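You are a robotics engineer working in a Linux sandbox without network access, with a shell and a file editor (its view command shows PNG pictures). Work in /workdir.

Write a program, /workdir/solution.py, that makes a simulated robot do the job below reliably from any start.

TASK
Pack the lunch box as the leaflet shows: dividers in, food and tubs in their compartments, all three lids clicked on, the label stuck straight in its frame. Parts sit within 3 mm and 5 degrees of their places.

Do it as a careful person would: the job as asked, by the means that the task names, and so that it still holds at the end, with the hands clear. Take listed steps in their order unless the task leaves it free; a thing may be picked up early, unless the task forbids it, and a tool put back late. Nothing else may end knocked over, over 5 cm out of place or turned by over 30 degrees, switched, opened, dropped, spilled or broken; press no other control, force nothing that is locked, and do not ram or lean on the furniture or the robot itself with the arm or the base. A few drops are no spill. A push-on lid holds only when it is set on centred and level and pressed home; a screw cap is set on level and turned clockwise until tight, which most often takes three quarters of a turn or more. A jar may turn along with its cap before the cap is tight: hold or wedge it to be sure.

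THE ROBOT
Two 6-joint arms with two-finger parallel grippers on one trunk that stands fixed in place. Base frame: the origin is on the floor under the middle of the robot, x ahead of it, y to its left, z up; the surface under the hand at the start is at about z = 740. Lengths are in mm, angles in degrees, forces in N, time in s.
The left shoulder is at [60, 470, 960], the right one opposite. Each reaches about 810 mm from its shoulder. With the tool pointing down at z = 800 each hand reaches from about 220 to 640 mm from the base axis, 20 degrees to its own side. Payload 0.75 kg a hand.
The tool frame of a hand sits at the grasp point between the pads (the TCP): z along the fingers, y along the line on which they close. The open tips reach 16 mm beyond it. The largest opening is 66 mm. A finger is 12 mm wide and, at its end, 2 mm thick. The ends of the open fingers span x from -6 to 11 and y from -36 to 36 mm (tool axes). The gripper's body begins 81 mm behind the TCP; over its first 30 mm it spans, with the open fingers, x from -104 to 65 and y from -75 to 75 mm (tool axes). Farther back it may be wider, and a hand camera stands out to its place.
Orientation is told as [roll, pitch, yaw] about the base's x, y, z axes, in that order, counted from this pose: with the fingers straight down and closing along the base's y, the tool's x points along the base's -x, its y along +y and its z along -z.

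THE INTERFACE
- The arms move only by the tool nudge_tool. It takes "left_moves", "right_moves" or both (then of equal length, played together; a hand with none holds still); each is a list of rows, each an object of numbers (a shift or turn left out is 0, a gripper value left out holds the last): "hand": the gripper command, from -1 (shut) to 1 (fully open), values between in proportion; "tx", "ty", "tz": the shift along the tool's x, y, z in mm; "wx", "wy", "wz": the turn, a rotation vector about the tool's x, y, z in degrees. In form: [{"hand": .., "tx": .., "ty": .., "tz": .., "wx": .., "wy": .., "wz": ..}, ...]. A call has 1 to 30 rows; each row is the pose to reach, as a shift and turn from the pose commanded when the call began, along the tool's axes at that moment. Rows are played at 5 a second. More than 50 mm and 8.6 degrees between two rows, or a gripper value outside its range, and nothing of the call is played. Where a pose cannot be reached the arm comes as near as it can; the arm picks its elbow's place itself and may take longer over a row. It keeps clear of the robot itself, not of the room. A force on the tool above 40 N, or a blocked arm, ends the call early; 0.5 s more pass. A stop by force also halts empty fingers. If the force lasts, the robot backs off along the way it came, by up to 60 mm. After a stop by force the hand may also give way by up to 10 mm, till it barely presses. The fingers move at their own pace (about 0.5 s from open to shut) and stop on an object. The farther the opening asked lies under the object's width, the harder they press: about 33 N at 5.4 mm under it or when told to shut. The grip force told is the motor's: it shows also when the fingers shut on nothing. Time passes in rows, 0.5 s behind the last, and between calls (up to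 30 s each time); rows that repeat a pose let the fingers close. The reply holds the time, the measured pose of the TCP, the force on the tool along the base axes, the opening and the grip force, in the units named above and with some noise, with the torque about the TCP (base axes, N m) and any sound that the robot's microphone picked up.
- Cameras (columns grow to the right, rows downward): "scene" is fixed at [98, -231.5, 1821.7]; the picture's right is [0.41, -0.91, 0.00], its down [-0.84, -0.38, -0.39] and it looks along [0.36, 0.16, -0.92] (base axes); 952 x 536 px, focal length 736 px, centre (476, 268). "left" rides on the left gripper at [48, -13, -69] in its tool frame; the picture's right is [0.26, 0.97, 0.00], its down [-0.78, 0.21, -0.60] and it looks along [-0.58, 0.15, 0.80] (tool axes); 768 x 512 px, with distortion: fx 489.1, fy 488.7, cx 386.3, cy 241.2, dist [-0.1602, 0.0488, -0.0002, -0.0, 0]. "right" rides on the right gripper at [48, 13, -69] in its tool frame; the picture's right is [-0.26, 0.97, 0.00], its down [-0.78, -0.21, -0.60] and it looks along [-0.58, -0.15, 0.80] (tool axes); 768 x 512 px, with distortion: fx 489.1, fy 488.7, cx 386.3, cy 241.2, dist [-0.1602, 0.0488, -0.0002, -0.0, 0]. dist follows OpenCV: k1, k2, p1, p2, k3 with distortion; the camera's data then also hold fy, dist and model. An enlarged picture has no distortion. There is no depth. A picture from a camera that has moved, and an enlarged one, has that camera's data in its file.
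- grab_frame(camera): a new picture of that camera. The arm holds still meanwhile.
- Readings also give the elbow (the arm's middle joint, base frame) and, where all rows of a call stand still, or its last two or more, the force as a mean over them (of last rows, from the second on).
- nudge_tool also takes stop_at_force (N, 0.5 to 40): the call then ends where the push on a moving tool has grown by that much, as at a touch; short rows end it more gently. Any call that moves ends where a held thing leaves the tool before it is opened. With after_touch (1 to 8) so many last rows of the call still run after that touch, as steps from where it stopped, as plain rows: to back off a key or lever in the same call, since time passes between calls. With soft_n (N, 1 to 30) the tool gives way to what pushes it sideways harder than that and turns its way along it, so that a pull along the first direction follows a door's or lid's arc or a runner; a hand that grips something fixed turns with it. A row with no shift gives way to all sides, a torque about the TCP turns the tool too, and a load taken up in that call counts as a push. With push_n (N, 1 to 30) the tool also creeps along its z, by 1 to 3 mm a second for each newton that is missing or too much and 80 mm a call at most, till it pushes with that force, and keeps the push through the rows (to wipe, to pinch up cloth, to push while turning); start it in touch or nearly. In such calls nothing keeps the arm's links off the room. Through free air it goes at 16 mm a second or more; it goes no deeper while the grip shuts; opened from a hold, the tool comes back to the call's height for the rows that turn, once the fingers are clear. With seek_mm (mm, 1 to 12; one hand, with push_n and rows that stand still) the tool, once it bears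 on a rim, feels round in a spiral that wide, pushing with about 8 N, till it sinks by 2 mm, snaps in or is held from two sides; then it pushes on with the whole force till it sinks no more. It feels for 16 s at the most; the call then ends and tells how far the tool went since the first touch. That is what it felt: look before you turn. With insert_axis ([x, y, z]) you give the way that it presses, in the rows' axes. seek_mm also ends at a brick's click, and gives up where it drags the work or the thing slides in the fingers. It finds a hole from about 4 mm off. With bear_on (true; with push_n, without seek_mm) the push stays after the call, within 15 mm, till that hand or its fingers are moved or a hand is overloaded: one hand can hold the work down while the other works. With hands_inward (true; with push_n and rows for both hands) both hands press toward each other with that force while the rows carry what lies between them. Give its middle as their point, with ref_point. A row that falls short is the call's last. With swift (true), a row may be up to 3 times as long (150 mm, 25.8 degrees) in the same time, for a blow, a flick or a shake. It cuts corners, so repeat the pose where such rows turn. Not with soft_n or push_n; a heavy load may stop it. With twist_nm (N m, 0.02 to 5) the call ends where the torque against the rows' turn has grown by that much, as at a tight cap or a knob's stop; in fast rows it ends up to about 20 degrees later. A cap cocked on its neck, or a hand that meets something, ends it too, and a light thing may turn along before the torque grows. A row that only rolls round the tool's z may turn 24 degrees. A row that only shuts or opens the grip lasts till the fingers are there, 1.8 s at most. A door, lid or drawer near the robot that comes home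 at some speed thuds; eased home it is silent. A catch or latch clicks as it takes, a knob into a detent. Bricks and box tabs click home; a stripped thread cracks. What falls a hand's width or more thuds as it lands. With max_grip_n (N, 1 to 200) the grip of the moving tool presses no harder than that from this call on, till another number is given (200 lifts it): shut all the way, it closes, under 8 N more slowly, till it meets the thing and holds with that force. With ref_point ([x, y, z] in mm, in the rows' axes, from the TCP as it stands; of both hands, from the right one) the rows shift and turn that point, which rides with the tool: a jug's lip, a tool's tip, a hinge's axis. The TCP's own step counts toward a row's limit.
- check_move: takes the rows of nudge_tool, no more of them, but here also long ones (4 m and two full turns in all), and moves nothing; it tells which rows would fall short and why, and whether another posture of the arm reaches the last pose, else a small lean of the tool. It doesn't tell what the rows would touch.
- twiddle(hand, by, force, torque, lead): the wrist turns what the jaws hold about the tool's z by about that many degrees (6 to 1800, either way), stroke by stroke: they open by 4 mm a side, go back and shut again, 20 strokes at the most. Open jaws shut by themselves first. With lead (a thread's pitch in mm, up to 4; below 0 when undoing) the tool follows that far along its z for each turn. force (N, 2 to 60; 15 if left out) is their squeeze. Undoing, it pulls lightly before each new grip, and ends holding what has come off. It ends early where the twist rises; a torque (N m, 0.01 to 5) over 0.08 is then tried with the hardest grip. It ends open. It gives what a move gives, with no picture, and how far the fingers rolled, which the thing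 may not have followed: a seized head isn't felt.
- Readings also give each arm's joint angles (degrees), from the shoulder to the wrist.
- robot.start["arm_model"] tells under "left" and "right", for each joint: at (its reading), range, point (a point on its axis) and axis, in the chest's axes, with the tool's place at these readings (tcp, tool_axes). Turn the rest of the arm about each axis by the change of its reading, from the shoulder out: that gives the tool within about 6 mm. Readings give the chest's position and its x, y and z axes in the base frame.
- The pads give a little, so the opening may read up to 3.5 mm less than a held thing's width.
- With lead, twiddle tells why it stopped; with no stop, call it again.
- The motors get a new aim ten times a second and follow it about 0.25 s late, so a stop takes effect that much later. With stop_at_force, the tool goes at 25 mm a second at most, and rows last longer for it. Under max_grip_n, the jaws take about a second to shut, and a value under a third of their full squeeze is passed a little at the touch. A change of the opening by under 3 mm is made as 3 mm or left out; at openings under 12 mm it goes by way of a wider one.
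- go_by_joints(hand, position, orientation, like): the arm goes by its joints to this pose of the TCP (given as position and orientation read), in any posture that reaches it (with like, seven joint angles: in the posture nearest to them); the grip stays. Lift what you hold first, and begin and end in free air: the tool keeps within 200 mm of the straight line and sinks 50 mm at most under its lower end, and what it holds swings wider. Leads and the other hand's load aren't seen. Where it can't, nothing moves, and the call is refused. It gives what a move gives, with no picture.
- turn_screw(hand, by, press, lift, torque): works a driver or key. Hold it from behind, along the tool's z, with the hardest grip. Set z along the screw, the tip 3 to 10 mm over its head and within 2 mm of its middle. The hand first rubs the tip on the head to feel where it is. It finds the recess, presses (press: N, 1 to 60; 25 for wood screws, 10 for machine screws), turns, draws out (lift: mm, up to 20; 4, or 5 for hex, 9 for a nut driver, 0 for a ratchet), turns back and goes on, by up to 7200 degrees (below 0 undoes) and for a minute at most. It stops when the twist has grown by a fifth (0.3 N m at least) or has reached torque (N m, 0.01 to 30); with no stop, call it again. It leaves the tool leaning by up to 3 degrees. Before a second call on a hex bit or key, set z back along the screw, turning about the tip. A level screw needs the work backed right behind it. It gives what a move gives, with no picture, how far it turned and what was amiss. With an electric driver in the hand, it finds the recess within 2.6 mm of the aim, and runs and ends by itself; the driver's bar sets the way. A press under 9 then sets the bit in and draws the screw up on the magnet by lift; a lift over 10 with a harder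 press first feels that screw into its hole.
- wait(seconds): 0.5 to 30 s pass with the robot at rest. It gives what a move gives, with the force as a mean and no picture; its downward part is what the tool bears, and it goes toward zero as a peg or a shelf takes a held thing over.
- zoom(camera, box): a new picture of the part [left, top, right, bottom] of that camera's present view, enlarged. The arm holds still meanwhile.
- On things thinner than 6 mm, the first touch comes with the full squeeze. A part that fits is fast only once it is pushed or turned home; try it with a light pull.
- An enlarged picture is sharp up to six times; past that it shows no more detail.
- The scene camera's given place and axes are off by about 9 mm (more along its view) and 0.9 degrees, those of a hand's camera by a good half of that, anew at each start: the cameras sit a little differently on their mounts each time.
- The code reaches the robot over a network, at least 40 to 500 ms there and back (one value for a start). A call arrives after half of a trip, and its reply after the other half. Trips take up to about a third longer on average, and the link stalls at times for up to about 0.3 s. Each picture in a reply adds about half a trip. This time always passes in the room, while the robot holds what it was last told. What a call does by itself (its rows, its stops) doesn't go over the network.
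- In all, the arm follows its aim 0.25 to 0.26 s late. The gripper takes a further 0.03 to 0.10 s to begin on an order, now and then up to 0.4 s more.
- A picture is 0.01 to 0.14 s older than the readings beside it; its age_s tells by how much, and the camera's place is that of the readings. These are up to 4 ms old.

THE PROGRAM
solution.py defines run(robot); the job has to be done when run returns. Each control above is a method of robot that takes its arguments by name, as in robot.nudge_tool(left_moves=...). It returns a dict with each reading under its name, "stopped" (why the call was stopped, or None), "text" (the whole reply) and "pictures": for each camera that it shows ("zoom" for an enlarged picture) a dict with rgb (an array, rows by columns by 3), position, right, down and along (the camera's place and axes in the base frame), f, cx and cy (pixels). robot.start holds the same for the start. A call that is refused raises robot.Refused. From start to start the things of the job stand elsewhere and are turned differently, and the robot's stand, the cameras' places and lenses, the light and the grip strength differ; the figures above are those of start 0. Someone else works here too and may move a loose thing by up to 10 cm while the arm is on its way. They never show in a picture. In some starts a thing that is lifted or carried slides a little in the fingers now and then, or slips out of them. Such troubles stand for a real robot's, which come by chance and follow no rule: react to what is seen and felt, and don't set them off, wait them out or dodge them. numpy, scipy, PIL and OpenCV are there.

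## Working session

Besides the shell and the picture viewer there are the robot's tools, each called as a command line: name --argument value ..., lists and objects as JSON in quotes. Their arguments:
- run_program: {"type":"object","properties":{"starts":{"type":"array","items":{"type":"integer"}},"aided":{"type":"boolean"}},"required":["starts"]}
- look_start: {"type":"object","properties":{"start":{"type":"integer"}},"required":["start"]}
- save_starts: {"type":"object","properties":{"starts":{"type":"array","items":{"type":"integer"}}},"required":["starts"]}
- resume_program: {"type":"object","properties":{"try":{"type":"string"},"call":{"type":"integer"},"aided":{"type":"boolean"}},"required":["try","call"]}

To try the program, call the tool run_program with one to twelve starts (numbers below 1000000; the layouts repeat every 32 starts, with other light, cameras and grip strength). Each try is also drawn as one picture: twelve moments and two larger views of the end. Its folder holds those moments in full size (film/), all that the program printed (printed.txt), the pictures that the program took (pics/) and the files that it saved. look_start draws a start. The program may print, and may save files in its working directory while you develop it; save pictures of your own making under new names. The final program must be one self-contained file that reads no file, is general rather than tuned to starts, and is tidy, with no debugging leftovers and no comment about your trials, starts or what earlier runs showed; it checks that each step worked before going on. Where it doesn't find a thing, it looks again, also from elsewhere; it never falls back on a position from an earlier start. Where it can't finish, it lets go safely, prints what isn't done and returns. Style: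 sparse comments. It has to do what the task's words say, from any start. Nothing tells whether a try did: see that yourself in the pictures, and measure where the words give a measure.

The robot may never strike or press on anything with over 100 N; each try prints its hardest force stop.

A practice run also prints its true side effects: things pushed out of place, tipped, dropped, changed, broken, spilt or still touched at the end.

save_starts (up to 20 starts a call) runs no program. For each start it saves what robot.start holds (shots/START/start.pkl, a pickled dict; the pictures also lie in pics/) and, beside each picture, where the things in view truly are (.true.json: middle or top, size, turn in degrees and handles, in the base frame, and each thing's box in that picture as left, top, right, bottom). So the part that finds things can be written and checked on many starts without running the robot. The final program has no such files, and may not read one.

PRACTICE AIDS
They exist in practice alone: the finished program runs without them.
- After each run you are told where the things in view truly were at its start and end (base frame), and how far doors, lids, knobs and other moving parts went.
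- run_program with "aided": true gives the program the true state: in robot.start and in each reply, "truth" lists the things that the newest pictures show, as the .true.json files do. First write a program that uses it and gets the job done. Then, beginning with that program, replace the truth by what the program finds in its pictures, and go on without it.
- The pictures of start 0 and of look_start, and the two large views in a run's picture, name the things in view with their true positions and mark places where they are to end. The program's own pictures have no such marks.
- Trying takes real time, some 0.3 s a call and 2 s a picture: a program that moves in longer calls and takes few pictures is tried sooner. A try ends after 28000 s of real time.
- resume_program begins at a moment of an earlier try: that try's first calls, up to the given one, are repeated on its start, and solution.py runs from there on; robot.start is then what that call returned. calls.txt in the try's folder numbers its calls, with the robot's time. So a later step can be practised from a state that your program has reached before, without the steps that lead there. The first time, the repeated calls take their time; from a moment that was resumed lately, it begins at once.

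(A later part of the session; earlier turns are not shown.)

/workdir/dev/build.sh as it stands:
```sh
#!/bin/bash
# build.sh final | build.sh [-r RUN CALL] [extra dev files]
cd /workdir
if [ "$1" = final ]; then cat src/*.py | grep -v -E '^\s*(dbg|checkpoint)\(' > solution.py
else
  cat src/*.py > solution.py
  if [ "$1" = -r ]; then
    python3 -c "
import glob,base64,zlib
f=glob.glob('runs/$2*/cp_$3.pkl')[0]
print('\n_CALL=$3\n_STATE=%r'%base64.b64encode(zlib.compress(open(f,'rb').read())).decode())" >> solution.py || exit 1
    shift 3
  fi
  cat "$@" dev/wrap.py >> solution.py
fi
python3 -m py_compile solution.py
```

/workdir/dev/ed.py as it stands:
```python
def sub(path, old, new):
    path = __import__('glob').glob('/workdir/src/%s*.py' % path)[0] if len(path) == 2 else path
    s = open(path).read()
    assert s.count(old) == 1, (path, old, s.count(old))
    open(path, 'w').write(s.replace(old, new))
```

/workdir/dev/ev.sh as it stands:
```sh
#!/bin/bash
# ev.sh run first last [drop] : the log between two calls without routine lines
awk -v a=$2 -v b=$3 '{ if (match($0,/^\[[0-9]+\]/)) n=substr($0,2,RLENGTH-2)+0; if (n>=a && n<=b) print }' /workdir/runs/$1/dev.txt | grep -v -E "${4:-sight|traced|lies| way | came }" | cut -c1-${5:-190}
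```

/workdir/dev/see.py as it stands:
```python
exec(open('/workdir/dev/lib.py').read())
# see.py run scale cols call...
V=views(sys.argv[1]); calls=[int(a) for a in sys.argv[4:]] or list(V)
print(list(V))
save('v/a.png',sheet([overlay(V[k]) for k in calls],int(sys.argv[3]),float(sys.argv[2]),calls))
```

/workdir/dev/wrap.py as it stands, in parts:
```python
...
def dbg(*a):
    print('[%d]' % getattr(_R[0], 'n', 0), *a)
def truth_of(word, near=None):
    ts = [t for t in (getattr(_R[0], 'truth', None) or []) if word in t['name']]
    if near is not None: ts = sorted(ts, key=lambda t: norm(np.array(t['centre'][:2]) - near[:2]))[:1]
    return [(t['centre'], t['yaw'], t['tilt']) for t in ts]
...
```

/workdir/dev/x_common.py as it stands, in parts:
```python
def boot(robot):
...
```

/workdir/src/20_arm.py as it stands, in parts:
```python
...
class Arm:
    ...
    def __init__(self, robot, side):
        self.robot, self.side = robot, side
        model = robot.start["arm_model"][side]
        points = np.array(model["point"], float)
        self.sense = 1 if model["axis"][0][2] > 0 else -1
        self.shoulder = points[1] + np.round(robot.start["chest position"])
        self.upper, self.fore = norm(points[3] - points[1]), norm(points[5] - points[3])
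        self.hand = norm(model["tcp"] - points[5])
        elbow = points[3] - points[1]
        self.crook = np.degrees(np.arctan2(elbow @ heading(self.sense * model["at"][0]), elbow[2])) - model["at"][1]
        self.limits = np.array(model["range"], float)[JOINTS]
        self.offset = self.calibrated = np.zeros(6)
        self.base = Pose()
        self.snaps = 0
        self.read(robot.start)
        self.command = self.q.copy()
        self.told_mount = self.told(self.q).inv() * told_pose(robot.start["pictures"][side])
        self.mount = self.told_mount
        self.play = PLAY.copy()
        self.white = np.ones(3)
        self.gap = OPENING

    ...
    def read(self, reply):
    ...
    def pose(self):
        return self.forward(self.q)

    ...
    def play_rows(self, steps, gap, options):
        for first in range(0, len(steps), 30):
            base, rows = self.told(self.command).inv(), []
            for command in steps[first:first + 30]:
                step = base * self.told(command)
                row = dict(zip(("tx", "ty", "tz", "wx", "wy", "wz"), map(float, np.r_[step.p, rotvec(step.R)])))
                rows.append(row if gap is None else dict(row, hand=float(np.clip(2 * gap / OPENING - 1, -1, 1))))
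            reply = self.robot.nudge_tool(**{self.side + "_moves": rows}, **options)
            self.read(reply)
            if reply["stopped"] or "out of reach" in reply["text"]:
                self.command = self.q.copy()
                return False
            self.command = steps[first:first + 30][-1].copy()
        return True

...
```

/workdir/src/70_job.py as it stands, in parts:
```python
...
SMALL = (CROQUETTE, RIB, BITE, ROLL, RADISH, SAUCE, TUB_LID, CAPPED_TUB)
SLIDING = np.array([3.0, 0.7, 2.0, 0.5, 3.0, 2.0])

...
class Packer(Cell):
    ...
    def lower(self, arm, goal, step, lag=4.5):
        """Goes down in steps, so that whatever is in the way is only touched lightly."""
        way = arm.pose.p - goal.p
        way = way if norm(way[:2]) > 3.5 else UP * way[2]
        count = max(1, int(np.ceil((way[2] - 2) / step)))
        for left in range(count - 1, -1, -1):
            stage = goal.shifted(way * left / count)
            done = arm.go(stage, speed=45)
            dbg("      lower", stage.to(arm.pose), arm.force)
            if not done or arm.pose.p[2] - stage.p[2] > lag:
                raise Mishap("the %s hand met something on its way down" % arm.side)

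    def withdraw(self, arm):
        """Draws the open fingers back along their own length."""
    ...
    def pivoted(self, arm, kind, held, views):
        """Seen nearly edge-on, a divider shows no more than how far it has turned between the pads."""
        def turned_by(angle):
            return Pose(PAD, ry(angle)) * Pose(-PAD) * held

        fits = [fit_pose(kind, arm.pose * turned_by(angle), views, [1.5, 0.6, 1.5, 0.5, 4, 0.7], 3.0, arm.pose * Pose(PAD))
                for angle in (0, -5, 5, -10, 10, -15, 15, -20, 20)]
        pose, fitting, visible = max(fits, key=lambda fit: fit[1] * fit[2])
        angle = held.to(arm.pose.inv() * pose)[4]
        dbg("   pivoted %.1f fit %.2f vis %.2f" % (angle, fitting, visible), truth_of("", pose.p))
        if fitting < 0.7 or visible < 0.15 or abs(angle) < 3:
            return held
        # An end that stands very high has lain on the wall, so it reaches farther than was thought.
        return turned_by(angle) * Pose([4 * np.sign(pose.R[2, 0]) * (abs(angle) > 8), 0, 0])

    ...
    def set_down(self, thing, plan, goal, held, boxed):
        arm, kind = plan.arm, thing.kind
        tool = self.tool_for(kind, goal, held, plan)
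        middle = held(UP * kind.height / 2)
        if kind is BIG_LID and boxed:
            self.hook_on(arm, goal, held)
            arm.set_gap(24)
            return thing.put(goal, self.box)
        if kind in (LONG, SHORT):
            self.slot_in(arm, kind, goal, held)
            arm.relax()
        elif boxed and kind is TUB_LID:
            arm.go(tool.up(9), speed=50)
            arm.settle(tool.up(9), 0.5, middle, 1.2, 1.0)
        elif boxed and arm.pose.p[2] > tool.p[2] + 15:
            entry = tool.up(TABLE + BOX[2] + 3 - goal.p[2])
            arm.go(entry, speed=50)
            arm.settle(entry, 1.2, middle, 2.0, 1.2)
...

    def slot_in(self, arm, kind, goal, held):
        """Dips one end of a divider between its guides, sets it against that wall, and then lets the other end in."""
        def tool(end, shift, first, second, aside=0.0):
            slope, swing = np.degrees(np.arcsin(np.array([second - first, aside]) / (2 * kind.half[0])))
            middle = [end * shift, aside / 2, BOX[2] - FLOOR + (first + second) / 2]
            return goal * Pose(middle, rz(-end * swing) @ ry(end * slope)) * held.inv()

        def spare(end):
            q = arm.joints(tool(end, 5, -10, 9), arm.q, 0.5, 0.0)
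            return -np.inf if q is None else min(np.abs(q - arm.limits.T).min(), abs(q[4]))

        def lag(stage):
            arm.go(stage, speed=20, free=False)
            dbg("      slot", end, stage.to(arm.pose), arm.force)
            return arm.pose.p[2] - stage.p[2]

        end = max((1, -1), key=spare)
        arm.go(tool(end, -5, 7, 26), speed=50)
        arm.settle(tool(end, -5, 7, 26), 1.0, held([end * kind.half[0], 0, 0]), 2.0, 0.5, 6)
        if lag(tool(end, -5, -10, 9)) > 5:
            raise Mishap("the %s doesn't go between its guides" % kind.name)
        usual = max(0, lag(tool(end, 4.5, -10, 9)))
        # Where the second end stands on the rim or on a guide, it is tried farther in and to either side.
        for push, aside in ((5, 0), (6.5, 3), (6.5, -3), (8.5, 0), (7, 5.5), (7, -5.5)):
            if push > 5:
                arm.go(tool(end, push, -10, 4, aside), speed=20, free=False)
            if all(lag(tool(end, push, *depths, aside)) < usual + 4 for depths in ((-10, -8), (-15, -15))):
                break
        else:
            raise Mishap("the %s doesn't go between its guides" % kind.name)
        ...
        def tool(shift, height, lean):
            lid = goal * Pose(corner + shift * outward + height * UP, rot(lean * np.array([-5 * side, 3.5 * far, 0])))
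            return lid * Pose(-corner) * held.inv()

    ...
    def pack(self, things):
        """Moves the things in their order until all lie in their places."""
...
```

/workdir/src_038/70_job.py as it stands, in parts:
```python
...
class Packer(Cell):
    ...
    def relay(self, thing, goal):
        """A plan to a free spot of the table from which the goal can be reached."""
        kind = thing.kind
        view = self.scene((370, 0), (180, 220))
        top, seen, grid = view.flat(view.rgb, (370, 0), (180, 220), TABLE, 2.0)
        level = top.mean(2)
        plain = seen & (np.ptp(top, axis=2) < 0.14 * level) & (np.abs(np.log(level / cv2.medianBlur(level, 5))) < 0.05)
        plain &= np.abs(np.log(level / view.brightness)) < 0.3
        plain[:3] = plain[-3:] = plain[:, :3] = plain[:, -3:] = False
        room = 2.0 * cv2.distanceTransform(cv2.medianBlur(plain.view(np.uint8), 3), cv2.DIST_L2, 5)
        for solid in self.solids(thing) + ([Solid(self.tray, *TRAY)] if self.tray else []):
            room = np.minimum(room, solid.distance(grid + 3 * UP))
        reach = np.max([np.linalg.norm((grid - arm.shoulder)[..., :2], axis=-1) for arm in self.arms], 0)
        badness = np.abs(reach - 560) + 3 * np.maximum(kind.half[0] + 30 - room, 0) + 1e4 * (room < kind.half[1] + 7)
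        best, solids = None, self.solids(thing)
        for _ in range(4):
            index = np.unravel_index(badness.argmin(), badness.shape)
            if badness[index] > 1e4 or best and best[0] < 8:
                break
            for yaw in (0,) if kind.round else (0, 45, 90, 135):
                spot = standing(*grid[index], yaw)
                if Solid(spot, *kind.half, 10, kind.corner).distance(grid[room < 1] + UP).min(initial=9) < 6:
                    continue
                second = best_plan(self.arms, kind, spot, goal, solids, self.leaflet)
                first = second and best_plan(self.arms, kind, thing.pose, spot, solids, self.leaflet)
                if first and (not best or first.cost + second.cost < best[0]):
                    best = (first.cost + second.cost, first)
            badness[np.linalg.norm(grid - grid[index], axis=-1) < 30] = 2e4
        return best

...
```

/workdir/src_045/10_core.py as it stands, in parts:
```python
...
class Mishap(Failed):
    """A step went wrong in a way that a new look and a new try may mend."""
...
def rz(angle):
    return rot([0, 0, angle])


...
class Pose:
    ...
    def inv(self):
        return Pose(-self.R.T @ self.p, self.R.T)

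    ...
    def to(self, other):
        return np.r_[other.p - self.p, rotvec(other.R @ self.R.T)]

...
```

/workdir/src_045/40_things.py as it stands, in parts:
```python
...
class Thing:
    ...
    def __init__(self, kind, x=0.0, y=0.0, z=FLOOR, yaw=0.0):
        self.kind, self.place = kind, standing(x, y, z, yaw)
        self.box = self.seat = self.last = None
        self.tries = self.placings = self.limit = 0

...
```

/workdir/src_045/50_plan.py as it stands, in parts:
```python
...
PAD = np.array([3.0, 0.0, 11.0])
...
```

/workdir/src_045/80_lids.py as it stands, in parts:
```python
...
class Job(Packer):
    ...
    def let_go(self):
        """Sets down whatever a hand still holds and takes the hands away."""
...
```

```bash
cd /workdir; python3 - <<'EOF'
exec(open('dev/ed.py').read())
sub('70','''        dbg("   pivoted %.1f fit %.2f vis %.2f" % (angle, fitting, visible), truth_of("", pose.p))
        if fitting < 0.7 or visible < 0.15 or abs(angle) < 3:
''','''        dbg("   pivoted %.1f fit %.2f vis %.2f" % (angle, fitting, visible), truth_of("", pose.p), Pose().to((arm.pose * turned_by(angle)).inv() * pose))
        if fitting < 0.7 or visible < 0.08 or abs(angle) < 2.5:
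''')
sub('20','''            self.command = steps[first:first + 30][-1].copy()
''','''            self.command = self.sent = steps[first:first + 30][-1].copy()
''')
sub('20','''        self.command = self.q.copy()
        self.told_mount''','''        self.command = self.sent = self.q.copy()
        self.told_mount''')
sub('70','''            if not done or arm.pose.p[2] - stage.p[2] > lag:
''','''            if not done or arm.pose.p[2] - stage.p[2] > lag:
                # This lag says nothing about where the command lies.
                arm.command = arm.sent if done else arm.command
''')
sub('70','''            self.slot_in(arm, kind, goal, held)''','''            self.slot_in(arm, thing, goal, held)''')
sub('70','''    def slot_in(self, arm, kind, goal, held):
        """Dips one end of a divider between its guides, sets it against that wall, and then lets the other end in."""
''','''    def slot_in(self, arm, thing, goal, held):
        """Dips one end of a divider between its guides, sets it against that wall, and then lets the other end in."""
        kind = thing.kind

''')
s=open('src/70_job.py').read()
a=s.index('        usual = max(0, lag('); b=s.index('        else:\n            raise Mishap("the %s doesn\'t go between')
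s=s[:a]+'''        for _ in range(4):
            push, aside = DIPS[thing.dips % len(DIPS)]
            thing.dips += 1
            usual = min(3, lag(tool(end, push - 0.5, -10, 9, aside)))
            if all(lag(tool(end, push, *depths, aside)) < usual + 3.6 for depths in ((-10, -8), (-15, -15))):
                break
'''+s[b:]
open('src/70_job.py','w').write(s)
sub('70','''SLIDING = np''','''# How far a divider is pushed along and its second end set aside, in one try after the other.
DIPS = ((5, 0), (6.5, 3), (6.5, -3), (8.5, 0), (7, 5.5), (7, -5.5))
SLIDING = np''')
sub('40','''self.tries = self.placings = self.limit = 0''','''self.tries = self.placings = self.dips = self.limit = 0''')
EOF
cat > dev/x_div.py <<'EOF'


_take = Packer.take
def _bad(self, thing, plan):
    held = _take(self, thing, plan)
    rng = np.random.default_rng(int(abs(self.box.pose.p[0]) * 100))
    yaw = rng.choice([-1, 0, 1]) * np.degrees(4.0 / 2 / thing.kind.half[0])
    dbg('   inject', yaw)
    grip = held.inv()(PAD)
    return held * Pose(grip, rz(yaw)) * Pose(-grip)
Packer.take = _bad
def run(robot):
    c = boot(robot)
    try:
        c.pack(c.things[:3]); print('DONE')
    except (Failed, robot.Refused) as reason:
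        print('FAILED', reason); _tb.print_exc(file=_sys.stdout); c.let_go()
EOF
dev/build.sh dev/x_common.py dev/x_div.py
```

```text
(no output)
```

run_program --starts '[13,21,12,22,24,25]' --aided true

```text
start 13: the program ran to its end; ended at 316 s after 154 calls; force stops 0; side effects: none; picture: runs/047_start13/film.png
truly, at the start (base frame, mm): cream lunch box middle [301.0, -120.0, 765.0], turned -101.0 degrees; long divider middle [571.0, -221.0, 766.0], turned -101.0 degrees; short divider middle [502.0, -207.0, 766.0], turned -101.0 degrees; short divider middle [536.0, -214.0, 766.0], turned -101.0 degrees; small croquette middle [306.0, 319.0, 759.0], turned -83.0 degrees; glazed rib middle [318.0, 220.0, 758.0], turned -83.0 degrees; rice roll slice middle [329.0, 126.0, 755.0], turned -83.0 degrees; rice roll slice middle [254.0, 117.0, 755.0], turned -83.0 degrees; chicken bite middle [228.0, 314.0, 758.0], turned -83.0 degrees; chicken bite middle [236.0, 248.0, 758.0], turned -83.0 degrees; chicken bite middle [244.0, 181.0, 758.0], turned -83.0 degrees; radish tub middle [540.0, 58.0, 755.0], turned -78.0 degrees; sauce tub middle [656.0, 165.0, 755.0], turned 135.0 degrees; lunch box label middle [529.0, -416.0, 815.0], turned -112.0 degrees; round tub lid middle [443.0, 373.0, 745.0], turned 81.0 degrees; round tub lid middle [494.0, 222.0, 745.0], turned -2.0 degrees
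truly, at the end (base frame, mm): cream lunch box middle [297.0, -119.0, 765.0], turned -102.0 degrees; long divider middle [298.0, -119.0, 764.0], turned -102.0 degrees; short divider middle [307.0, -79.0, 764.0], turned -12.0 degrees; short divider middle [289.0, -158.0, 764.0], turned -12.0 degrees; small croquette middle [306.0, 319.0, 759.0], turned -83.0 degrees; glazed rib middle [318.0, 220.0, 758.0], turned -83.0 degrees; rice roll slice middle [329.0, 126.0, 755.0], turned -83.0 degrees; rice roll slice middle [254.0, 117.0, 755.0], turned -83.0 degrees; chicken bite middle [228.0, 314.0, 758.0], turned -83.0 degrees; chicken bite middle [236.0, 248.0, 758.0], turned -83.0 degrees; chicken bite middle [244.0, 181.0, 758.0], turned -83.0 degrees; radish tub middle [540.0, 58.0, 755.0], turned -78.0 degrees; sauce tub middle [656.0, 165.0, 755.0], turned 135.0 degrees; lunch box label middle [529.0, -416.0, 815.0], turned -112.0 degrees; round tub lid middle [443.0, 373.0, 745.0], turned 81.0 degrees; round tub lid middle [494.0, 222.0, 745.0], turned -2.0 degrees

start 21: the program ran to its end; ended at 336 s after 177 calls; force stops 0; side effects: none; picture: runs/047_start21/film.png
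truly, at the start (base frame, mm): cream lunch box middle [371.0, -240.0, 765.0], turned -174.0 degrees; long divider middle [615.0, -265.0, 766.0], turned -91.0 degrees; short divider middle [545.0, -264.0, 766.0], turned -91.0 degrees; short divider middle [580.0, -265.0, 766.0], turned -91.0 degrees; small croquette middle [340.0, 223.0, 759.0], turned -87.0 degrees; glazed rib middle [346.0, 124.0, 758.0], turned -87.0 degrees; rice roll slice middle [351.0, 28.0, 755.0], turned -87.0 degrees; rice roll slice middle [276.0, 24.0, 755.0], turned -87.0 degrees; chicken bite middle [262.0, 223.0, 758.0], turned -87.0 degrees; chicken bite middle [266.0, 156.0, 758.0], turned -87.0 degrees; chicken bite middle [270.0, 89.0, 758.0], turned -87.0 degrees; radish tub middle [468.0, -76.0, 755.0], turned 165.0 degrees; sauce tub middle [525.0, 219.0, 755.0], turned -106.0 degrees; lunch box label middle [578.0, -523.0, 815.0], turned -122.0 degrees; round tub lid middle [595.0, -12.0, 745.0], turned -165.0 degrees; round tub lid middle [605.0, 97.0, 745.0], turned -150.0 degrees
truly, at the end (base frame, mm): cream lunch box middle [348.0, -215.0, 765.0], turned 174.0 degrees; long divider middle [349.0, -216.0, 764.0], turned -6.0 degrees; short divider middle [546.0, -264.0, 766.0], turned -91.0 degrees; short divider middle [312.0, -212.0, 784.0], turned -93.0 degrees; small croquette middle [340.0, 223.0, 759.0], turned -87.0 degrees; glazed rib middle [346.0, 124.0, 758.0], turned -87.0 degrees; rice roll slice middle [351.0, 28.0, 755.0], turned -87.0 degrees; rice roll slice middle [276.0, 24.0, 755.0], turned -87.0 degrees; chicken bite middle [262.0, 223.0, 758.0], turned -87.0 degrees; chicken bite middle [266.0, 156.0, 758.0], turned -87.0 degrees; chicken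 bite middle [270.0, 89.0, 758.0], turned -87.0 degrees; radish tub middle [468.0, -76.0, 755.0], turned 165.0 degrees; sauce tub middle [525.0, 219.0, 755.0], turned -106.0 degrees; lunch box label middle [578.0, -523.0, 815.0], turned -122.0 degrees; round tub lid middle [595.0, -12.0, 745.0], turned -165.0 degrees; round tub lid middle [605.0, 97.0, 745.0], turned -150.0 degrees

start 12: the program ran to its end; ended at 302 s after 153 calls; force stops 0; side effects: none; picture: runs/047_start12/film.png
truly, at the start (base frame, mm): cream lunch box middle [342.0, -215.0, 765.0], turned -88.0 degrees; long divider middle [560.0, -216.0, 766.0], turned -87.0 degrees; short divider middle [490.0, -220.0, 766.0], turned -87.0 degrees; short divider middle [525.0, -218.0, 766.0], turned -87.0 degrees; small croquette middle [323.0, 202.0, 759.0], turned -94.0 degrees; glazed rib middle [316.0, 102.0, 758.0], turned -94.0 degrees; rice roll slice middle [308.0, 7.0, 755.0], turned -94.0 degrees; rice roll slice middle [233.0, 13.0, 755.0], turned -94.0 degrees; chicken bite middle [246.0, 212.0, 758.0], turned -94.0 degrees; chicken bite middle [241.0, 145.0, 758.0], turned -94.0 degrees; chicken bite middle [236.0, 79.0, 758.0], turned -94.0 degrees; radish tub middle [448.0, -43.0, 755.0], turned -2.0 degrees; sauce tub middle [530.0, -7.0, 755.0], turned 124.0 degrees; lunch box label middle [450.0, -484.0, 815.0], turned -121.0 degrees; round tub lid middle [551.0, 159.0, 745.0], turned -109.0 degrees; round tub lid middle [455.0, 97.0, 745.0], turned 156.0 degrees
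truly, at the end (base frame, mm): cream lunch box middle [348.0, -213.0, 765.0], turned -88.0 degrees; long divider middle [348.0, -213.0, 764.0], turned -89.0 degrees; short divider middle [349.0, -253.0, 764.0], turned -178.0 degrees; short divider middle [347.0, -172.0, 764.0], turned -179.0 degrees; small croquette middle [323.0, 202.0, 759.0], turned -94.0 degrees; glazed rib middle [316.0, 102.0, 758.0], turned -94.0 degrees; rice roll slice middle [308.0, 7.0, 755.0], turned -94.0 degrees; rice roll slice middle [233.0, 13.0, 755.0], turned -94.0 degrees; chicken bite middle [246.0, 212.0, 758.0], turned -94.0 degrees; chicken bite middle [241.0, 145.0, 758.0], turned -94.0 degrees; chicken bite middle [236.0, 79.0, 758.0], turned -94.0 degrees; radish tub middle [448.0, -43.0, 755.0], turned -2.0 degrees; sauce tub middle [530.0, -7.0, 755.0], turned 124.0 degrees; lunch box label middle [450.0, -484.0, 815.0], turned -121.0 degrees; round tub lid middle [551.0, 159.0, 745.0], turned -109.0 degrees; round tub lid middle [455.0, 97.0, 745.0], turned 156.0 degrees

start 22: the program ran to its end; ended at 315 s after 159 calls; force stops 0; side effects: none; picture: runs/047_start22/film.png
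truly, at the start (base frame, mm): cream lunch box middle [383.0, -81.0, 765.0], turned -92.0 degrees; long divider middle [582.0, -108.0, 766.0], turned -95.0 degrees; short divider middle [513.0, -102.0, 766.0], turned -95.0 degrees; short divider middle [548.0, -105.0, 766.0], turned -95.0 degrees; small croquette middle [358.0, 306.0, 759.0], turned -89.0 degrees; glazed rib middle [360.0, 206.0, 758.0], turned -89.0 degrees; rice roll slice middle [362.0, 111.0, 755.0], turned -89.0 degrees; rice roll slice middle [286.0, 109.0, 755.0], turned -89.0 degrees; chicken bite middle [280.0, 308.0, 758.0], turned -89.0 degrees; chicken bite middle [282.0, 242.0, 758.0], turned -89.0 degrees; chicken bite middle [283.0, 175.0, 758.0], turned -89.0 degrees; radish tub middle [564.0, 52.0, 755.0], turned -92.0 degrees; sauce tub middle [548.0, 356.0, 755.0], turned -15.0 degrees; lunch box label middle [546.0, -396.0, 815.0], turned -77.0 degrees; round tub lid middle [505.0, 171.0, 745.0], turned 72.0 degrees; round tub lid middle [666.0, 270.0, 745.0], turned -7.0 degrees
truly, at the end (base frame, mm): cream lunch box middle [379.0, -74.0, 765.0], turned -90.0 degrees; long divider middle [380.0, -74.0, 764.0], turned -90.0 degrees; short divider middle [380.0, -114.0, 764.0], turned 180.0 degrees; short divider middle [380.0, -33.0, 764.0], turned 180.0 degrees; small croquette middle [358.0, 306.0, 759.0], turned -89.0 degrees; glazed rib middle [360.0, 206.0, 758.0], turned -89.0 degrees; rice roll slice middle [362.0, 111.0, 755.0], turned -89.0 degrees; rice roll slice middle [286.0, 109.0, 755.0], turned -89.0 degrees; chicken bite middle [280.0, 308.0, 758.0], turned -89.0 degrees; chicken bite middle [282.0, 242.0, 758.0], turned -89.0 degrees; chicken bite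 middle [283.0, 175.0, 758.0], turned -89.0 degrees; radish tub middle [564.0, 52.0, 755.0], turned -92.0 degrees; sauce tub middle [548.0, 356.0, 755.0], turned -15.0 degrees; lunch box label middle [546.0, -396.0, 815.0], turned -77.0 degrees; round tub lid middle [505.0, 171.0, 745.0], turned 72.0 degrees; round tub lid middle [666.0, 270.0, 745.0], turned -7.0 degrees

start 24: the program ran to its end; ended at 502 s after 247 calls; force stops 0; side effects: none; picture: runs/047_start24/film.png
truly, at the start (base frame, mm): cream lunch box middle [364.0, -117.0, 765.0], turned -90.0 degrees; long divider middle [592.0, -184.0, 766.0], turned -101.0 degrees; short divider middle [523.0, -171.0, 766.0], turned -101.0 degrees; short divider middle [557.0, -177.0, 766.0], turned -101.0 degrees; small croquette middle [353.0, 308.0, 759.0], turned -84.0 degrees; glazed rib middle [364.0, 209.0, 758.0], turned -84.0 degrees; rice roll slice middle [375.0, 114.0, 755.0], turned -84.0 degrees; rice roll slice middle [299.0, 106.0, 755.0], turned -84.0 degrees; chicken bite middle [275.0, 304.0, 758.0], turned -84.0 degrees; chicken bite middle [283.0, 237.0, 758.0], turned -84.0 degrees; chicken bite middle [290.0, 171.0, 758.0], turned -84.0 degrees; radish tub middle [479.0, 132.0, 755.0], turned 10.0 degrees; sauce tub middle [500.0, 217.0, 755.0], turned 21.0 degrees; lunch box label middle [547.0, -416.0, 815.0], turned -118.0 degrees; round tub lid middle [515.0, -19.0, 745.0], turned 0.0 degrees; round tub lid middle [568.0, 92.0, 745.0], turned -139.0 degrees
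truly, at the end (base frame, mm): cream lunch box middle [335.0, -70.0, 765.0], turned -76.0 degrees; long divider middle [331.0, -71.0, 764.0], turned -78.0 degrees; short divider middle [522.0, -171.0, 766.0], turned -100.0 degrees; short divider middle [325.0, -32.0, 795.0], turned -165.0 degrees; small croquette middle [353.0, 308.0, 759.0], turned -84.0 degrees; glazed rib middle [364.0, 209.0, 758.0], turned -84.0 degrees; rice roll slice middle [375.0, 114.0, 755.0], turned -84.0 degrees; rice roll slice middle [299.0, 106.0, 755.0], turned -84.0 degrees; chicken bite middle [275.0, 304.0, 758.0], turned -84.0 degrees; chicken bite middle [283.0, 237.0, 758.0], turned -84.0 degrees; chicken bite middle [290.0, 171.0, 758.0], turned -84.0 degrees; radish tub middle [479.0, 132.0, 755.0], turned 10.0 degrees; sauce tub middle [500.0, 217.0, 755.0], turned 21.0 degrees; lunch box label middle [547.0, -416.0, 815.0], turned -118.0 degrees; round tub lid middle [515.0, -19.0, 745.0], turned 0.0 degrees; round tub lid middle [568.0, 92.0, 745.0], turned -139.0 degrees

start 25: the program ran to its end; ended at 397 s after 176 calls; force stops 0; side effects: none; picture: runs/047_start25/film.png
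truly, at the start (base frame, mm): cream lunch box middle [363.0, -167.0, 765.0], turned -86.0 degrees; long divider middle [605.0, -147.0, 766.0], turned -90.0 degrees; short divider middle [535.0, -147.0, 766.0], turned -90.0 degrees; short divider middle [570.0, -147.0, 766.0], turned -90.0 degrees; small croquette middle [344.0, 322.0, 759.0], turned -86.0 degrees; glazed rib middle [351.0, 223.0, 758.0], turned -86.0 degrees; rice roll slice middle [357.0, 128.0, 755.0], turned -86.0 degrees; rice roll slice middle [281.0, 123.0, 755.0], turned -86.0 degrees; chicken bite middle [266.0, 322.0, 758.0], turned -86.0 degrees; chicken bite middle [270.0, 255.0, 758.0], turned -86.0 degrees; chicken bite middle [275.0, 188.0, 758.0], turned -86.0 degrees; radish tub middle [512.0, 168.0, 755.0], turned 120.0 degrees; sauce tub middle [526.0, 297.0, 755.0], turned -53.0 degrees; lunch box label middle [493.0, -463.0, 815.0], turned -56.0 degrees; round tub lid middle [527.0, 24.0, 745.0], turned -175.0 degrees; round tub lid middle [655.0, 223.0, 745.0], turned 94.0 degrees
truly, at the end (base frame, mm): cream lunch box middle [360.0, -162.0, 765.0], turned -87.0 degrees; long divider middle [361.0, -162.0, 764.0], turned -87.0 degrees; short divider middle [363.0, -202.0, 764.0], turned -177.0 degrees; short divider middle [358.0, -121.0, 764.0], turned 3.0 degrees; small croquette middle [344.0, 322.0, 759.0], turned -86.0 degrees; glazed rib middle [351.0, 223.0, 758.0], turned -86.0 degrees; rice roll slice middle [357.0, 128.0, 755.0], turned -86.0 degrees; rice roll slice middle [281.0, 123.0, 755.0], turned -86.0 degrees; chicken bite middle [266.0, 322.0, 758.0], turned -86.0 degrees; chicken bite middle [270.0, 255.0, 758.0], turned -86.0 degrees; chicken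 bite middle [275.0, 188.0, 758.0], turned -86.0 degrees; radish tub middle [512.0, 168.0, 755.0], turned 120.0 degrees; sauce tub middle [526.0, 297.0, 755.0], turned -53.0 degrees; lunch box label middle [493.0, -463.0, 815.0], turned -56.0 degrees; round tub lid middle [527.0, 24.0, 745.0], turned -175.0 degrees; round tub lid middle [655.0, 223.0, 745.0], turned 94.0 degrees
```

```bash
cd /workdir; for s in 13 21 12 22 24 25; do echo == $s; grep -E "inject|mishap|DONE|FAILED|<call|pivoted" runs/047_start$s/dev.txt | cut -c1-140; done
```

```text
== 13
[75]    inject 0.958925180135269
[79]    pivoted -0.5 fit 0.99 vis 0.35 [([303.0, -119.0, 849.0], -102.0, 1)] [-0.3   0.82 -2.55 -0.07  0.   -0.99]
[106]    inject 0.0
[110]    pivoted -1.0 fit 1.00 vis 0.15 [([312.0, -82.0, 847.0], -12.0, 0)] [-0.65  0.03  0.67 -0.28  0.   -0.06]
[135]    inject 0.0
[139]    pivoted 2.3 fit 1.00 vis 0.15 [([291.0, -158.0, 847.0], -12.0, 1)] [ 1.28  0.25  1.14 -0.02 -0.   -0.49]
DONE
== 21
[76]    inject 0.0
[80]    pivoted -0.2 fit 1.00 vis 0.27 [([371.0, -242.0, 849.0], 6.0, 0)] [ 1.26 -0.17  1.64 -0.02 -0.   -0.07]
[108]    inject 1.3481359885431135
[112]    pivoted -0.5 fit 0.94 vis 0.23 [([330.0, -246.0, 847.0], -86.0, 1)] [ 0.63  0.8   1.13  0.18 -0.   -1.42]
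[125]    mishap the right hand met something on its way down
[130]    mishap the box has moved
[133]    pivoted -5.5 fit 0.89 vis 0.20 [([306.0, -243.0, 847.0], -91.0, 5)] [ 0.4   0.79  0.88  0.07 -0.   -1.39]
[146]    mishap the short divider doesn't go between its guides
[148]    mishap the box has moved
[151]    pivoted 2.2 fit 0.98 vis 0.16 [([306.0, -234.0, 841.0], -93.0, 5)] [ 0.67  0.89  0.59  0.41 -0.01 -1.28]
[162]    mishap the short divider doesn't go between its guides
[165]    pivoted 3.8 fit 0.98 vis 0.16 [([307.0, -231.0, 842.0], -94.0, 5)] [ 1.07  0.65 -0.07  0.19 -0.   -1.17]
[173]    mishap the right hand met something on its way down
FAILED the short divider doesn't go into its place
    c.pack(c.things[:3]); print('DONE')
   <call 174 t=328.4> stopped in row 4 (right hand): the force on the tool changed by as much as was asked; the commanded pose now lies on t
== 12
[75]    inject 0.0
[79]    pivoted 1.3 fit 0.92 vis 0.11 [([342.0, -215.0, 765.0], -88.0, 0)] [ 0.52  0.24  0.71 -0.24 -0.   -0.63]
[108]    inject 1.3481359885431135
[112]    pivoted -2.2 fit 0.92 vis 0.15 [([342.0, -172.0, 849.0], 180.0, 1)] [-1.41  0.75 -0.67  0.09 -0.   -1.05]
[136]    inject -1.3481359885431135
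[139]    pivoted -0.7 fit 1.00 vis 0.22 [([347.0, -254.0, 847.0], -178.0, 1)] [-0.62  0.73 -0.35 -0.03 -0.    1.61]
DONE
== 22
[79]    inject -0.958925180135269
[82]    pivoted -0.9 fit 0.96 vis 0.36 [([383.0, -83.0, 848.0], -91.0, 1)] [-1.72  1.04 -2.7  -0.   -0.    0.65]
[108]    inject 0.0
[112]    pivoted 1.0 fit 0.90 vis 0.16 [([386.0, -39.0, 846.0], 179.0, 1)] [-0.98  0.36  0.24  0.01 -0.   -0.37]
[141]    inject -1.3481359885431135
[145]    pivoted 2.8 fit 0.93 vis 0.13 [([382.0, -116.0, 846.0], 180.0, 1)] [-0.45 -0.04 -0.44 -0.3  -0.01  0.46]
DONE
== 24
[76]    inject 0.958925180135269
[80]    pivoted -0.3 fit 1.00 vis 0.31 [([365.0, -117.0, 844.0], -91.0, 1)] [-0.63  0.81  0.03  0.13 -0.   -1.01]
[95]    mishap the long divider doesn't go between its guides
[97]    mishap the box has moved
[100]    pivoted 7.7 fit 0.96 vis 0.32 [([367.0, -105.0, 842.0], -91.0, 7)] [-1.15  0.91 -0.03 -0.26  0.   -1.32]
[127]    inject 0.0
[131]    pivoted 4.5 fit 0.86 vis 0.21 [([370.0, -59.0, 846.0], -180.0, 1)] [ 3.26  0.35  1.16  0.22 -0.   -1.02]
[149]    mishap the short divider doesn't go between its guides
[152]    pivoted -1.6 fit 0.93 vis 0.21 [([367.0, -59.0, 847.0], 179.0, 4)] [ 2.21  0.98  1.88  0.39  0.   -1.57]
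[167]    mishap the short divider doesn't go between its guides
[170]    pivoted 1.7 fit 0.82 vis 0.22 [([359.0, -56.0, 846.0], -180.0, 4)] [ 1.62  0.67  0.15 -0.13 -0.   -1.62]
[184]    mishap the short divider doesn't go between its guides
[187]    pivoted 2.2 fit 0.87 vis 0.18 [([354.0, -49.0, 849.0], -177.0, 5)] [ 1.56  0.4   0.29 -0.18 -0.   -1.46]
[204]    mishap the short divider doesn't go between its guides
[207]    pivoted 1.9 fit 0.92 vis 0.18 [([345.0, -47.0, 847.0], -176.0, 5)] [ 1.48  0.57 -0.23 -0.2  -0.   -1.52]
[225]    mishap the short divider doesn't go between its guides
[228]    pivoted -1.7 fit 0.96 vis 0.17 [([336.0, -43.0, 849.0], -172.0, 5)] [ 3.2   0.1   2.92  0.21  0.   -1.04]
[243]    mishap the short divider doesn't go between its guides
FAILED the short divider doesn't go into its place
    c.pack(c.things[:3]); print('DONE')
   <call 244 t=494.4> stopped in row 5 (right hand): the force on the tool changed by as much as was asked; the commanded pose now lies on t
== 25
[80]    inject 0.0
[84]    pivoted 0.1 fit 0.98 vis 0.32 [([363.0, -167.0, 765.0], -86.0, 0)] [-1.37 -0.42 -0.49 -0.09  0.   -0.07]
[108]    inject 1.3481359885431135
[112]    pivoted 0.7 fit 1.00 vis 0.18 [([359.0, -124.0, 847.0], 3.0, 0)] [-1.95  0.42  0.98 -0.05  0.   -1.39]
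[140]    inject 1.3481359885431135
[144]    pivoted -0.2 fit 0.97 vis 0.21 [([359.0, -203.0, 848.0], -178.0, 1)] [-0.12  0.78  0.25 -0.    0.   -1.39]
[159]    mishap the right hand met something on its way down
[162]    pivoted -2.8 fit 1.00 vis 0.20 [([358.0, -205.0, 845.0], -178.0, 1)] [-0.27  0.77  1.85 -0.01  0.   -1.24]
DONE
```

```bash
cd /workdir; dev/ev.sh 047_start24 80 150 "sight|traced| way | came " 130
```

```text
[80]    trim [ 0.11  0.1   0.14  0.04 -0.01 -0.05] 45 45
[80]    pivoted -0.3 fit 1.00 vis 0.31 [([365.0, -117.0, 844.0], -91.0, 1)] [-0.63  0.81  0.03  0.13 -0.   -1.01]
[86]       slot -1 [ 1.21  0.64  1.65  0.27 -0.32 -0.01] [0.1 1.5 1.7]
[87]       slot -1 [ 1.76 -2.46  1.64  0.06 -0.12  0.02] [-3.1 -5.9  1.7]
[88]       slot -1 [ 4.33  1.1   6.18  0.49 -0.54 -0.04] [ 0.5  0.2 12.4]
[89]       slot -1 [ 0.61 -0.48  0.63 -0.03 -0.23  0.19] [-3.8 -4.5  0.5]
[90]       slot -1 [ 1.94  0.5   4.58  0.29 -0.35 -0.03] [3.8 4.1 1.8]
[91]       slot -1 [ 0.93 -0.67  0.23  0.16 -0.21  0.52] [-2.5 -4.3  0.4]
[92]       slot -1 [ 2.02  0.69  4.06  0.17 -0.64  0.16] [4.  4.8 0.1]
[93]       slot -1 [-0.02 -0.88  0.03  0.06 -0.22  0.11] [-5.4 -6.2  0.8]
[94]       slot -1 [ 1.53  0.3   2.57 -0.13 -0.16  0.03] [2.9 3.  3.5]
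[95]       slot -1 [ 3.11  0.9   6.63  0.5  -0.53  0.04] [-0.6  0.7 10.3]
[95]    mishap the long divider doesn't go between its guides
[97]    mishap the box has moved
[100]    trim [-0.04 -0.09 -0.15 -0.02  0.02 -0.02] 46 46
[100]    pivoted 7.7 fit 0.96 vis 0.32 [([367.0, -105.0, 842.0], -91.0, 7)] [-1.15  0.91 -0.03 -0.26  0.   -1.32]
[102]       slot -1 [-0.22 -0.55 -0.01  0.15  0.07 -0.2 ] [0.9 1.3 2.5]
[103]       slot -1 [-0.12 -3.05 -1.02 -0.25  0.25 -0.26] [-3.9 -5.2  1. ]
[104]       slot -1 [ 0.21 -0.3   1.32 -0.35  0.21 -0.03] [0.7 0.7 7.1]
[105]       slot -1 [ 1.09  1.36  4.77  0.29 -0.32 -0.23] [-0.9 -0.3  8.5]
[106]       slot -1 [ 0.24 -2.16 -0.03  0.03  0.28  0.27] [-1.  -1.4 -3.6]
[107]       slot -1 [-0.38  0.45  0.88  0.03 -0.03 -0.3 ] [-0.1  1.6  2.5]
[108]       slot -1 [-0.22  0.65  0.83 -0.26  0.16 -0.05] [0.5 1.3 3.1]
[109]       lower [-0.3   0.68  1.22  0.33 -0.05 -0.2 ] [-0.1 -0.7  3.7]
[110]       lower [-0.24  1.97  2.13  0.22 -0.06 -0.11] [0.2 0.6 5.2]
[111]       lower [ 0.84  2.15  1.24  0.31 -0.17  0.04] [0.  1.2 4.9]
[113]    release [-0.69  5.13 -0.26  0.51 -0.26 -0.56] [-1.7 -0.7  0.9]
[117]    lies long divider 0.20 [0. 0.] ('true', array([-0.1, -4. ,  0. ]), -2, 0)
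== checkpoint 117 t 258.8
[118] short divider right boxed cost 3.2 lean 0 [369.4  -56.76 744.  ] [ 29.16  55.29  53.77  -0.8   70.98 -52.78] [55.32 42.99 78
[121]    spot [-0.03  0.01  0.07]
[125]       lower [-0.54  0.22 -2.42 -0.05  0.24  0.13] [-2.1 -1.2  1.3]
[127]    grip [-1.04  0.02 -2.42 -0.13  0.35  0.13] width 1.9 force 32.1
[127]    inject 0.0
[131]    trim [ 1.83  0.28 -0.54 -0.25 -0.83  1.79] 104 112
[131]    pivoted 4.5 fit 0.86 vis 0.21 [([370.0, -59.0, 846.0], -180.0, 1)] [ 3.26  0.35  1.16  0.22 -0.   -1.02]
[137]       slot 1 [-0.05 -0.24 -1.1  -0.05 -0.18  0.02] [-0.5 -0.5  2.2]
[138]       slot 1 [ 3.13 -0.82  0.    0.16 -0.47 -0.34] [ 6.   6.5 -3.2]
[139]       slot 1 [ 1.31 -0.83  1.01 -0.34 -0.46 -0.2 ] [-3.4 -7.4  3.3]
[140]       slot 1 [ 2.9   1.46  6.85  0.35 -0.72 -0.15] [-2.9 -4.9  7.4]
[141]       slot 1 [ 2.11  0.74  1.29 -0.14 -0.28 -0.18] [ 6.8  7.9 -1.3]
[142]       slot 1 [ 1.   -0.51  1.   -0.24 -0.25 -0.28] [-3.3 -6.3  1.6]
[143]       slot 1 [ 2.18  1.28  6.55  0.34 -0.52 -0.44] [-5.1 -7.4  8.9]
[144]       slot 1 [ 0.93  0.26  0.5   0.07 -0.48  0.13] [ 3.9  8.2 -2.8]
[145]       slot 1 [ 0.62 -0.21  0.9  -0.35 -0.17 -0.12] [-4.5 -6.4  2.9]
[146]       slot 1 [ 1.    0.87  6.64  0.16 -0.72 -0.17] [-2.7 -4.4  7.4]
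[147]       slot 1 [ 2.33  0.82  0.99 -0.05 -0.08  0.03] [ 5.3  6.2 -2.2]
[148]       slot 1 [ 1.01 -0.39  0.7  -0.35 -0.16 -0.  ] [-4.6 -6.   2.9]
[149]       slot 1 [ 1.49  1.3   6.64  0.06 -0.73  0.13] [-5.9 -8.1 11. ]
[149]    mishap the short divider doesn't go between its guides
```

```bash
cd /workdir; dev/ev.sh 047_start21 108 150 "traced| way | came " 130
```

```text
[108]    grip [-0.29 -0.16  1.83 -0.07  0.05 -0.08] width 1.7 force 33.1
[108]    inject 1.3481359885431135
[111]       sight box [ 369.24 -240.39  740.  ] 5.7 score 1 fit 0.95 vis 0.67 [([368.0, -240.0, 765.0], -174.0, 0)]
[112]    trim [ 0.21 -0.17 -0.36 -0.02 -0.02 -0.03] 104 107
[112]    pivoted -0.5 fit 0.94 vis 0.23 [([330.0, -246.0, 847.0], -86.0, 1)] [ 0.63  0.8   1.13  0.18 -0.   -1.42]
[117]       slot -1 [ 1.17  0.24  1.75 -0.02 -0.47  0.05] [0.9 0.6 2.3]
[118]       slot -1 [ 2.45 -2.53  2.3  -0.24 -0.37 -0.34] [-3.9 -6.9  2.1]
[119]       slot -1 [ 2.    1.01  3.47  0.18 -0.78  0.06] [ 4.2  4.7 -1.9]
[120]       slot -1 [ 4.04  1.55  8.55  0.13 -1.02  0.14] [-2.1 -1.2 20.7]
[121]       slot -1 [ 2.7  -0.05  2.49  0.19 -0.44 -0.24] [-2.4 -3.9  2.4]
[122]       slot -1 [ 2.71  0.93  3.07  0.09 -0.5   0.05] [ 3.4  3.  -0.9]
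[123]       slot -1 [ 3.3   0.77  3.26  0.23 -0.93  0.  ] [0.1 0.3 4.9]
[124]       lower [ 1.53  0.48  5.84  0.09 -0.66  0.39] [-1.4 -1.8 15.8]
[125]       lower [ 6.18  4.43 16.87  1.14 -1.37 -0.04] [-8.1 -6.4 37.6]
[127]       sight box [ 368.86 -238.41  740.  ] 3.0 score 1 fit 0.44 vis 0.73 [([355.0, -244.0, 806.0], -179.0, 18)]
[128]       sight box [ 367.5  -242.05  740.  ] 4.6 score 1 fit 0.04 vis 0.74 [([344.0, -243.0, 765.0], -180.0, 0)]
[129]       sight box [ 345.16 -242.79  740.  ] 0.1 score 1 fit 0.90 vis 0.54 [([344.0, -243.0, 765.0], -180.0, 0)]
[130]       sight box [ 345.25 -243.25  740.  ] 0.1 score 1 fit 0.97 vis 0.64 [([344.0, -243.0, 765.0], -180.0, 0)]
[130]    mishap the box has moved
[132]       sight box [ 345.21 -243.25  740.  ] 0.1 score 1 fit 0.97 vis 0.72 [([344.0, -243.0, 765.0], -180.0, 0)]
[133]    trim [-0.04 -0.19  0.29 -0.01  0.03 -0.13] 102 107
[133]    pivoted -5.5 fit 0.89 vis 0.20 [([306.0, -243.0, 847.0], -91.0, 5)] [ 0.4   0.79  0.88  0.07 -0.   -1.39]
[138]       slot -1 [ 0.89  0.73 -0.21 -0.01 -0.13 -0.18] [0.1 0.  1.9]
[139]       slot -1 [ 0.04 -1.81  0.26 -0.23  0.3  -0.33] [-3.2 -4.6  1.4]
[140]       slot -1 [ 1.64  1.16  4.89  0.32 -0.63 -0.18] [2.8 3.4 2.5]
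[141]       slot -1 [ 0.83 -0.74  0.51  0.06 -0.3  -0.12] [-3.  -4.   0.8]
[142]       slot -1 [ 2.9   0.62  6.07  0.36 -0.83  0.04] [1.1 2.  7.4]
[143]       slot -1 [ 0.66 -0.48  0.9   0.02 -0.12 -0.11] [-3.5 -5.   0.5]
[144]       slot -1 [ 2.83  2.99  6.07  0.42 -0.63 -0.23] [1.3 2.  5.9]
[145]       slot -1 [ 0.55 -0.76  0.84  0.02 -0.29  0.03] [-2.5 -4.3  0.9]
[146]       slot -1 [ 2.17  1.28  4.59  0.2  -0.52 -0.15] [2.4 5.  3.7]
[146]    mishap the short divider doesn't go between its guides
[148]       sight box [ 347.24 -232.82  740.  ] -2.0 score 1 fit 0.98 vis 0.71 [([346.0, -233.0, 765.0], 178.0, 0)]
[148]    mishap the box has moved
[150]       sight box [ 347.21 -232.79  740.  ] -2.1 score 1 fit 0.97 vis 0.69 [([346.0, -233.0, 765.0], 178.0, 0)]
```

```bash
cd /workdir; python3 dev/see.py 047_start24 0.9 2 80 100 131 116 | cut -c1-300; ls runs/047_start24/pics | head -50 | tr '\n' ' '
```

```text
[3, 4, 59, 60, 61, 62, 63, 64, 67, 70, 79, 80, 97, 99, 100, 117, 118, 121, 130, 131, 151, 152, 169, 170, 186, 187, 206, 207, 227, 228]
000_left.json 000_left.png 000_right.json 000_right.png 000_scene.json 000_scene.png 004_scene.json 004_scene.png 005_zoom.json 005_zoom.png 015_right.json 015_right.png 019_right.json 019_right.png 023_right.json 023_right.png 027_right.json 027_right.png 032_right.json 032_right.png 036_right.json 036_right.png 039_right.json 039_right.png 051_left.json 051_left.png 055_left.json 055_left.png 058_left.json 058_left.png 062_left.json 062_left.png 066_left.json 066_left.png 069_left.json 069_left.png 073_left.json 073_left.png 077_zoom.json 077_zoom.png 078_zoom.json 078_zoom.png 079_zoom.json 079_zoom.png 081_zoom.json 081_zoom.png 082_zoom.json 082_zoom.png 083_zoom.json 083_zoom.png Traceback (most recent call last):
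  File "/workdir/dev/see.py", line 5, in <module>
    save('v/a.png',sheet([overlay(V[k]) for k in calls],int(sys.argv[3]),float(sys.argv[2]),calls))
                                  ~^^^
  File "<string>", line 65, in __getitem__
KeyError: 116
```

```bash
cd /workdir; python3 dev/see.py 047_start24 1.0 2 80 79 131 117 | cut -c1-10
```

```text
[3, 4, 59,
```

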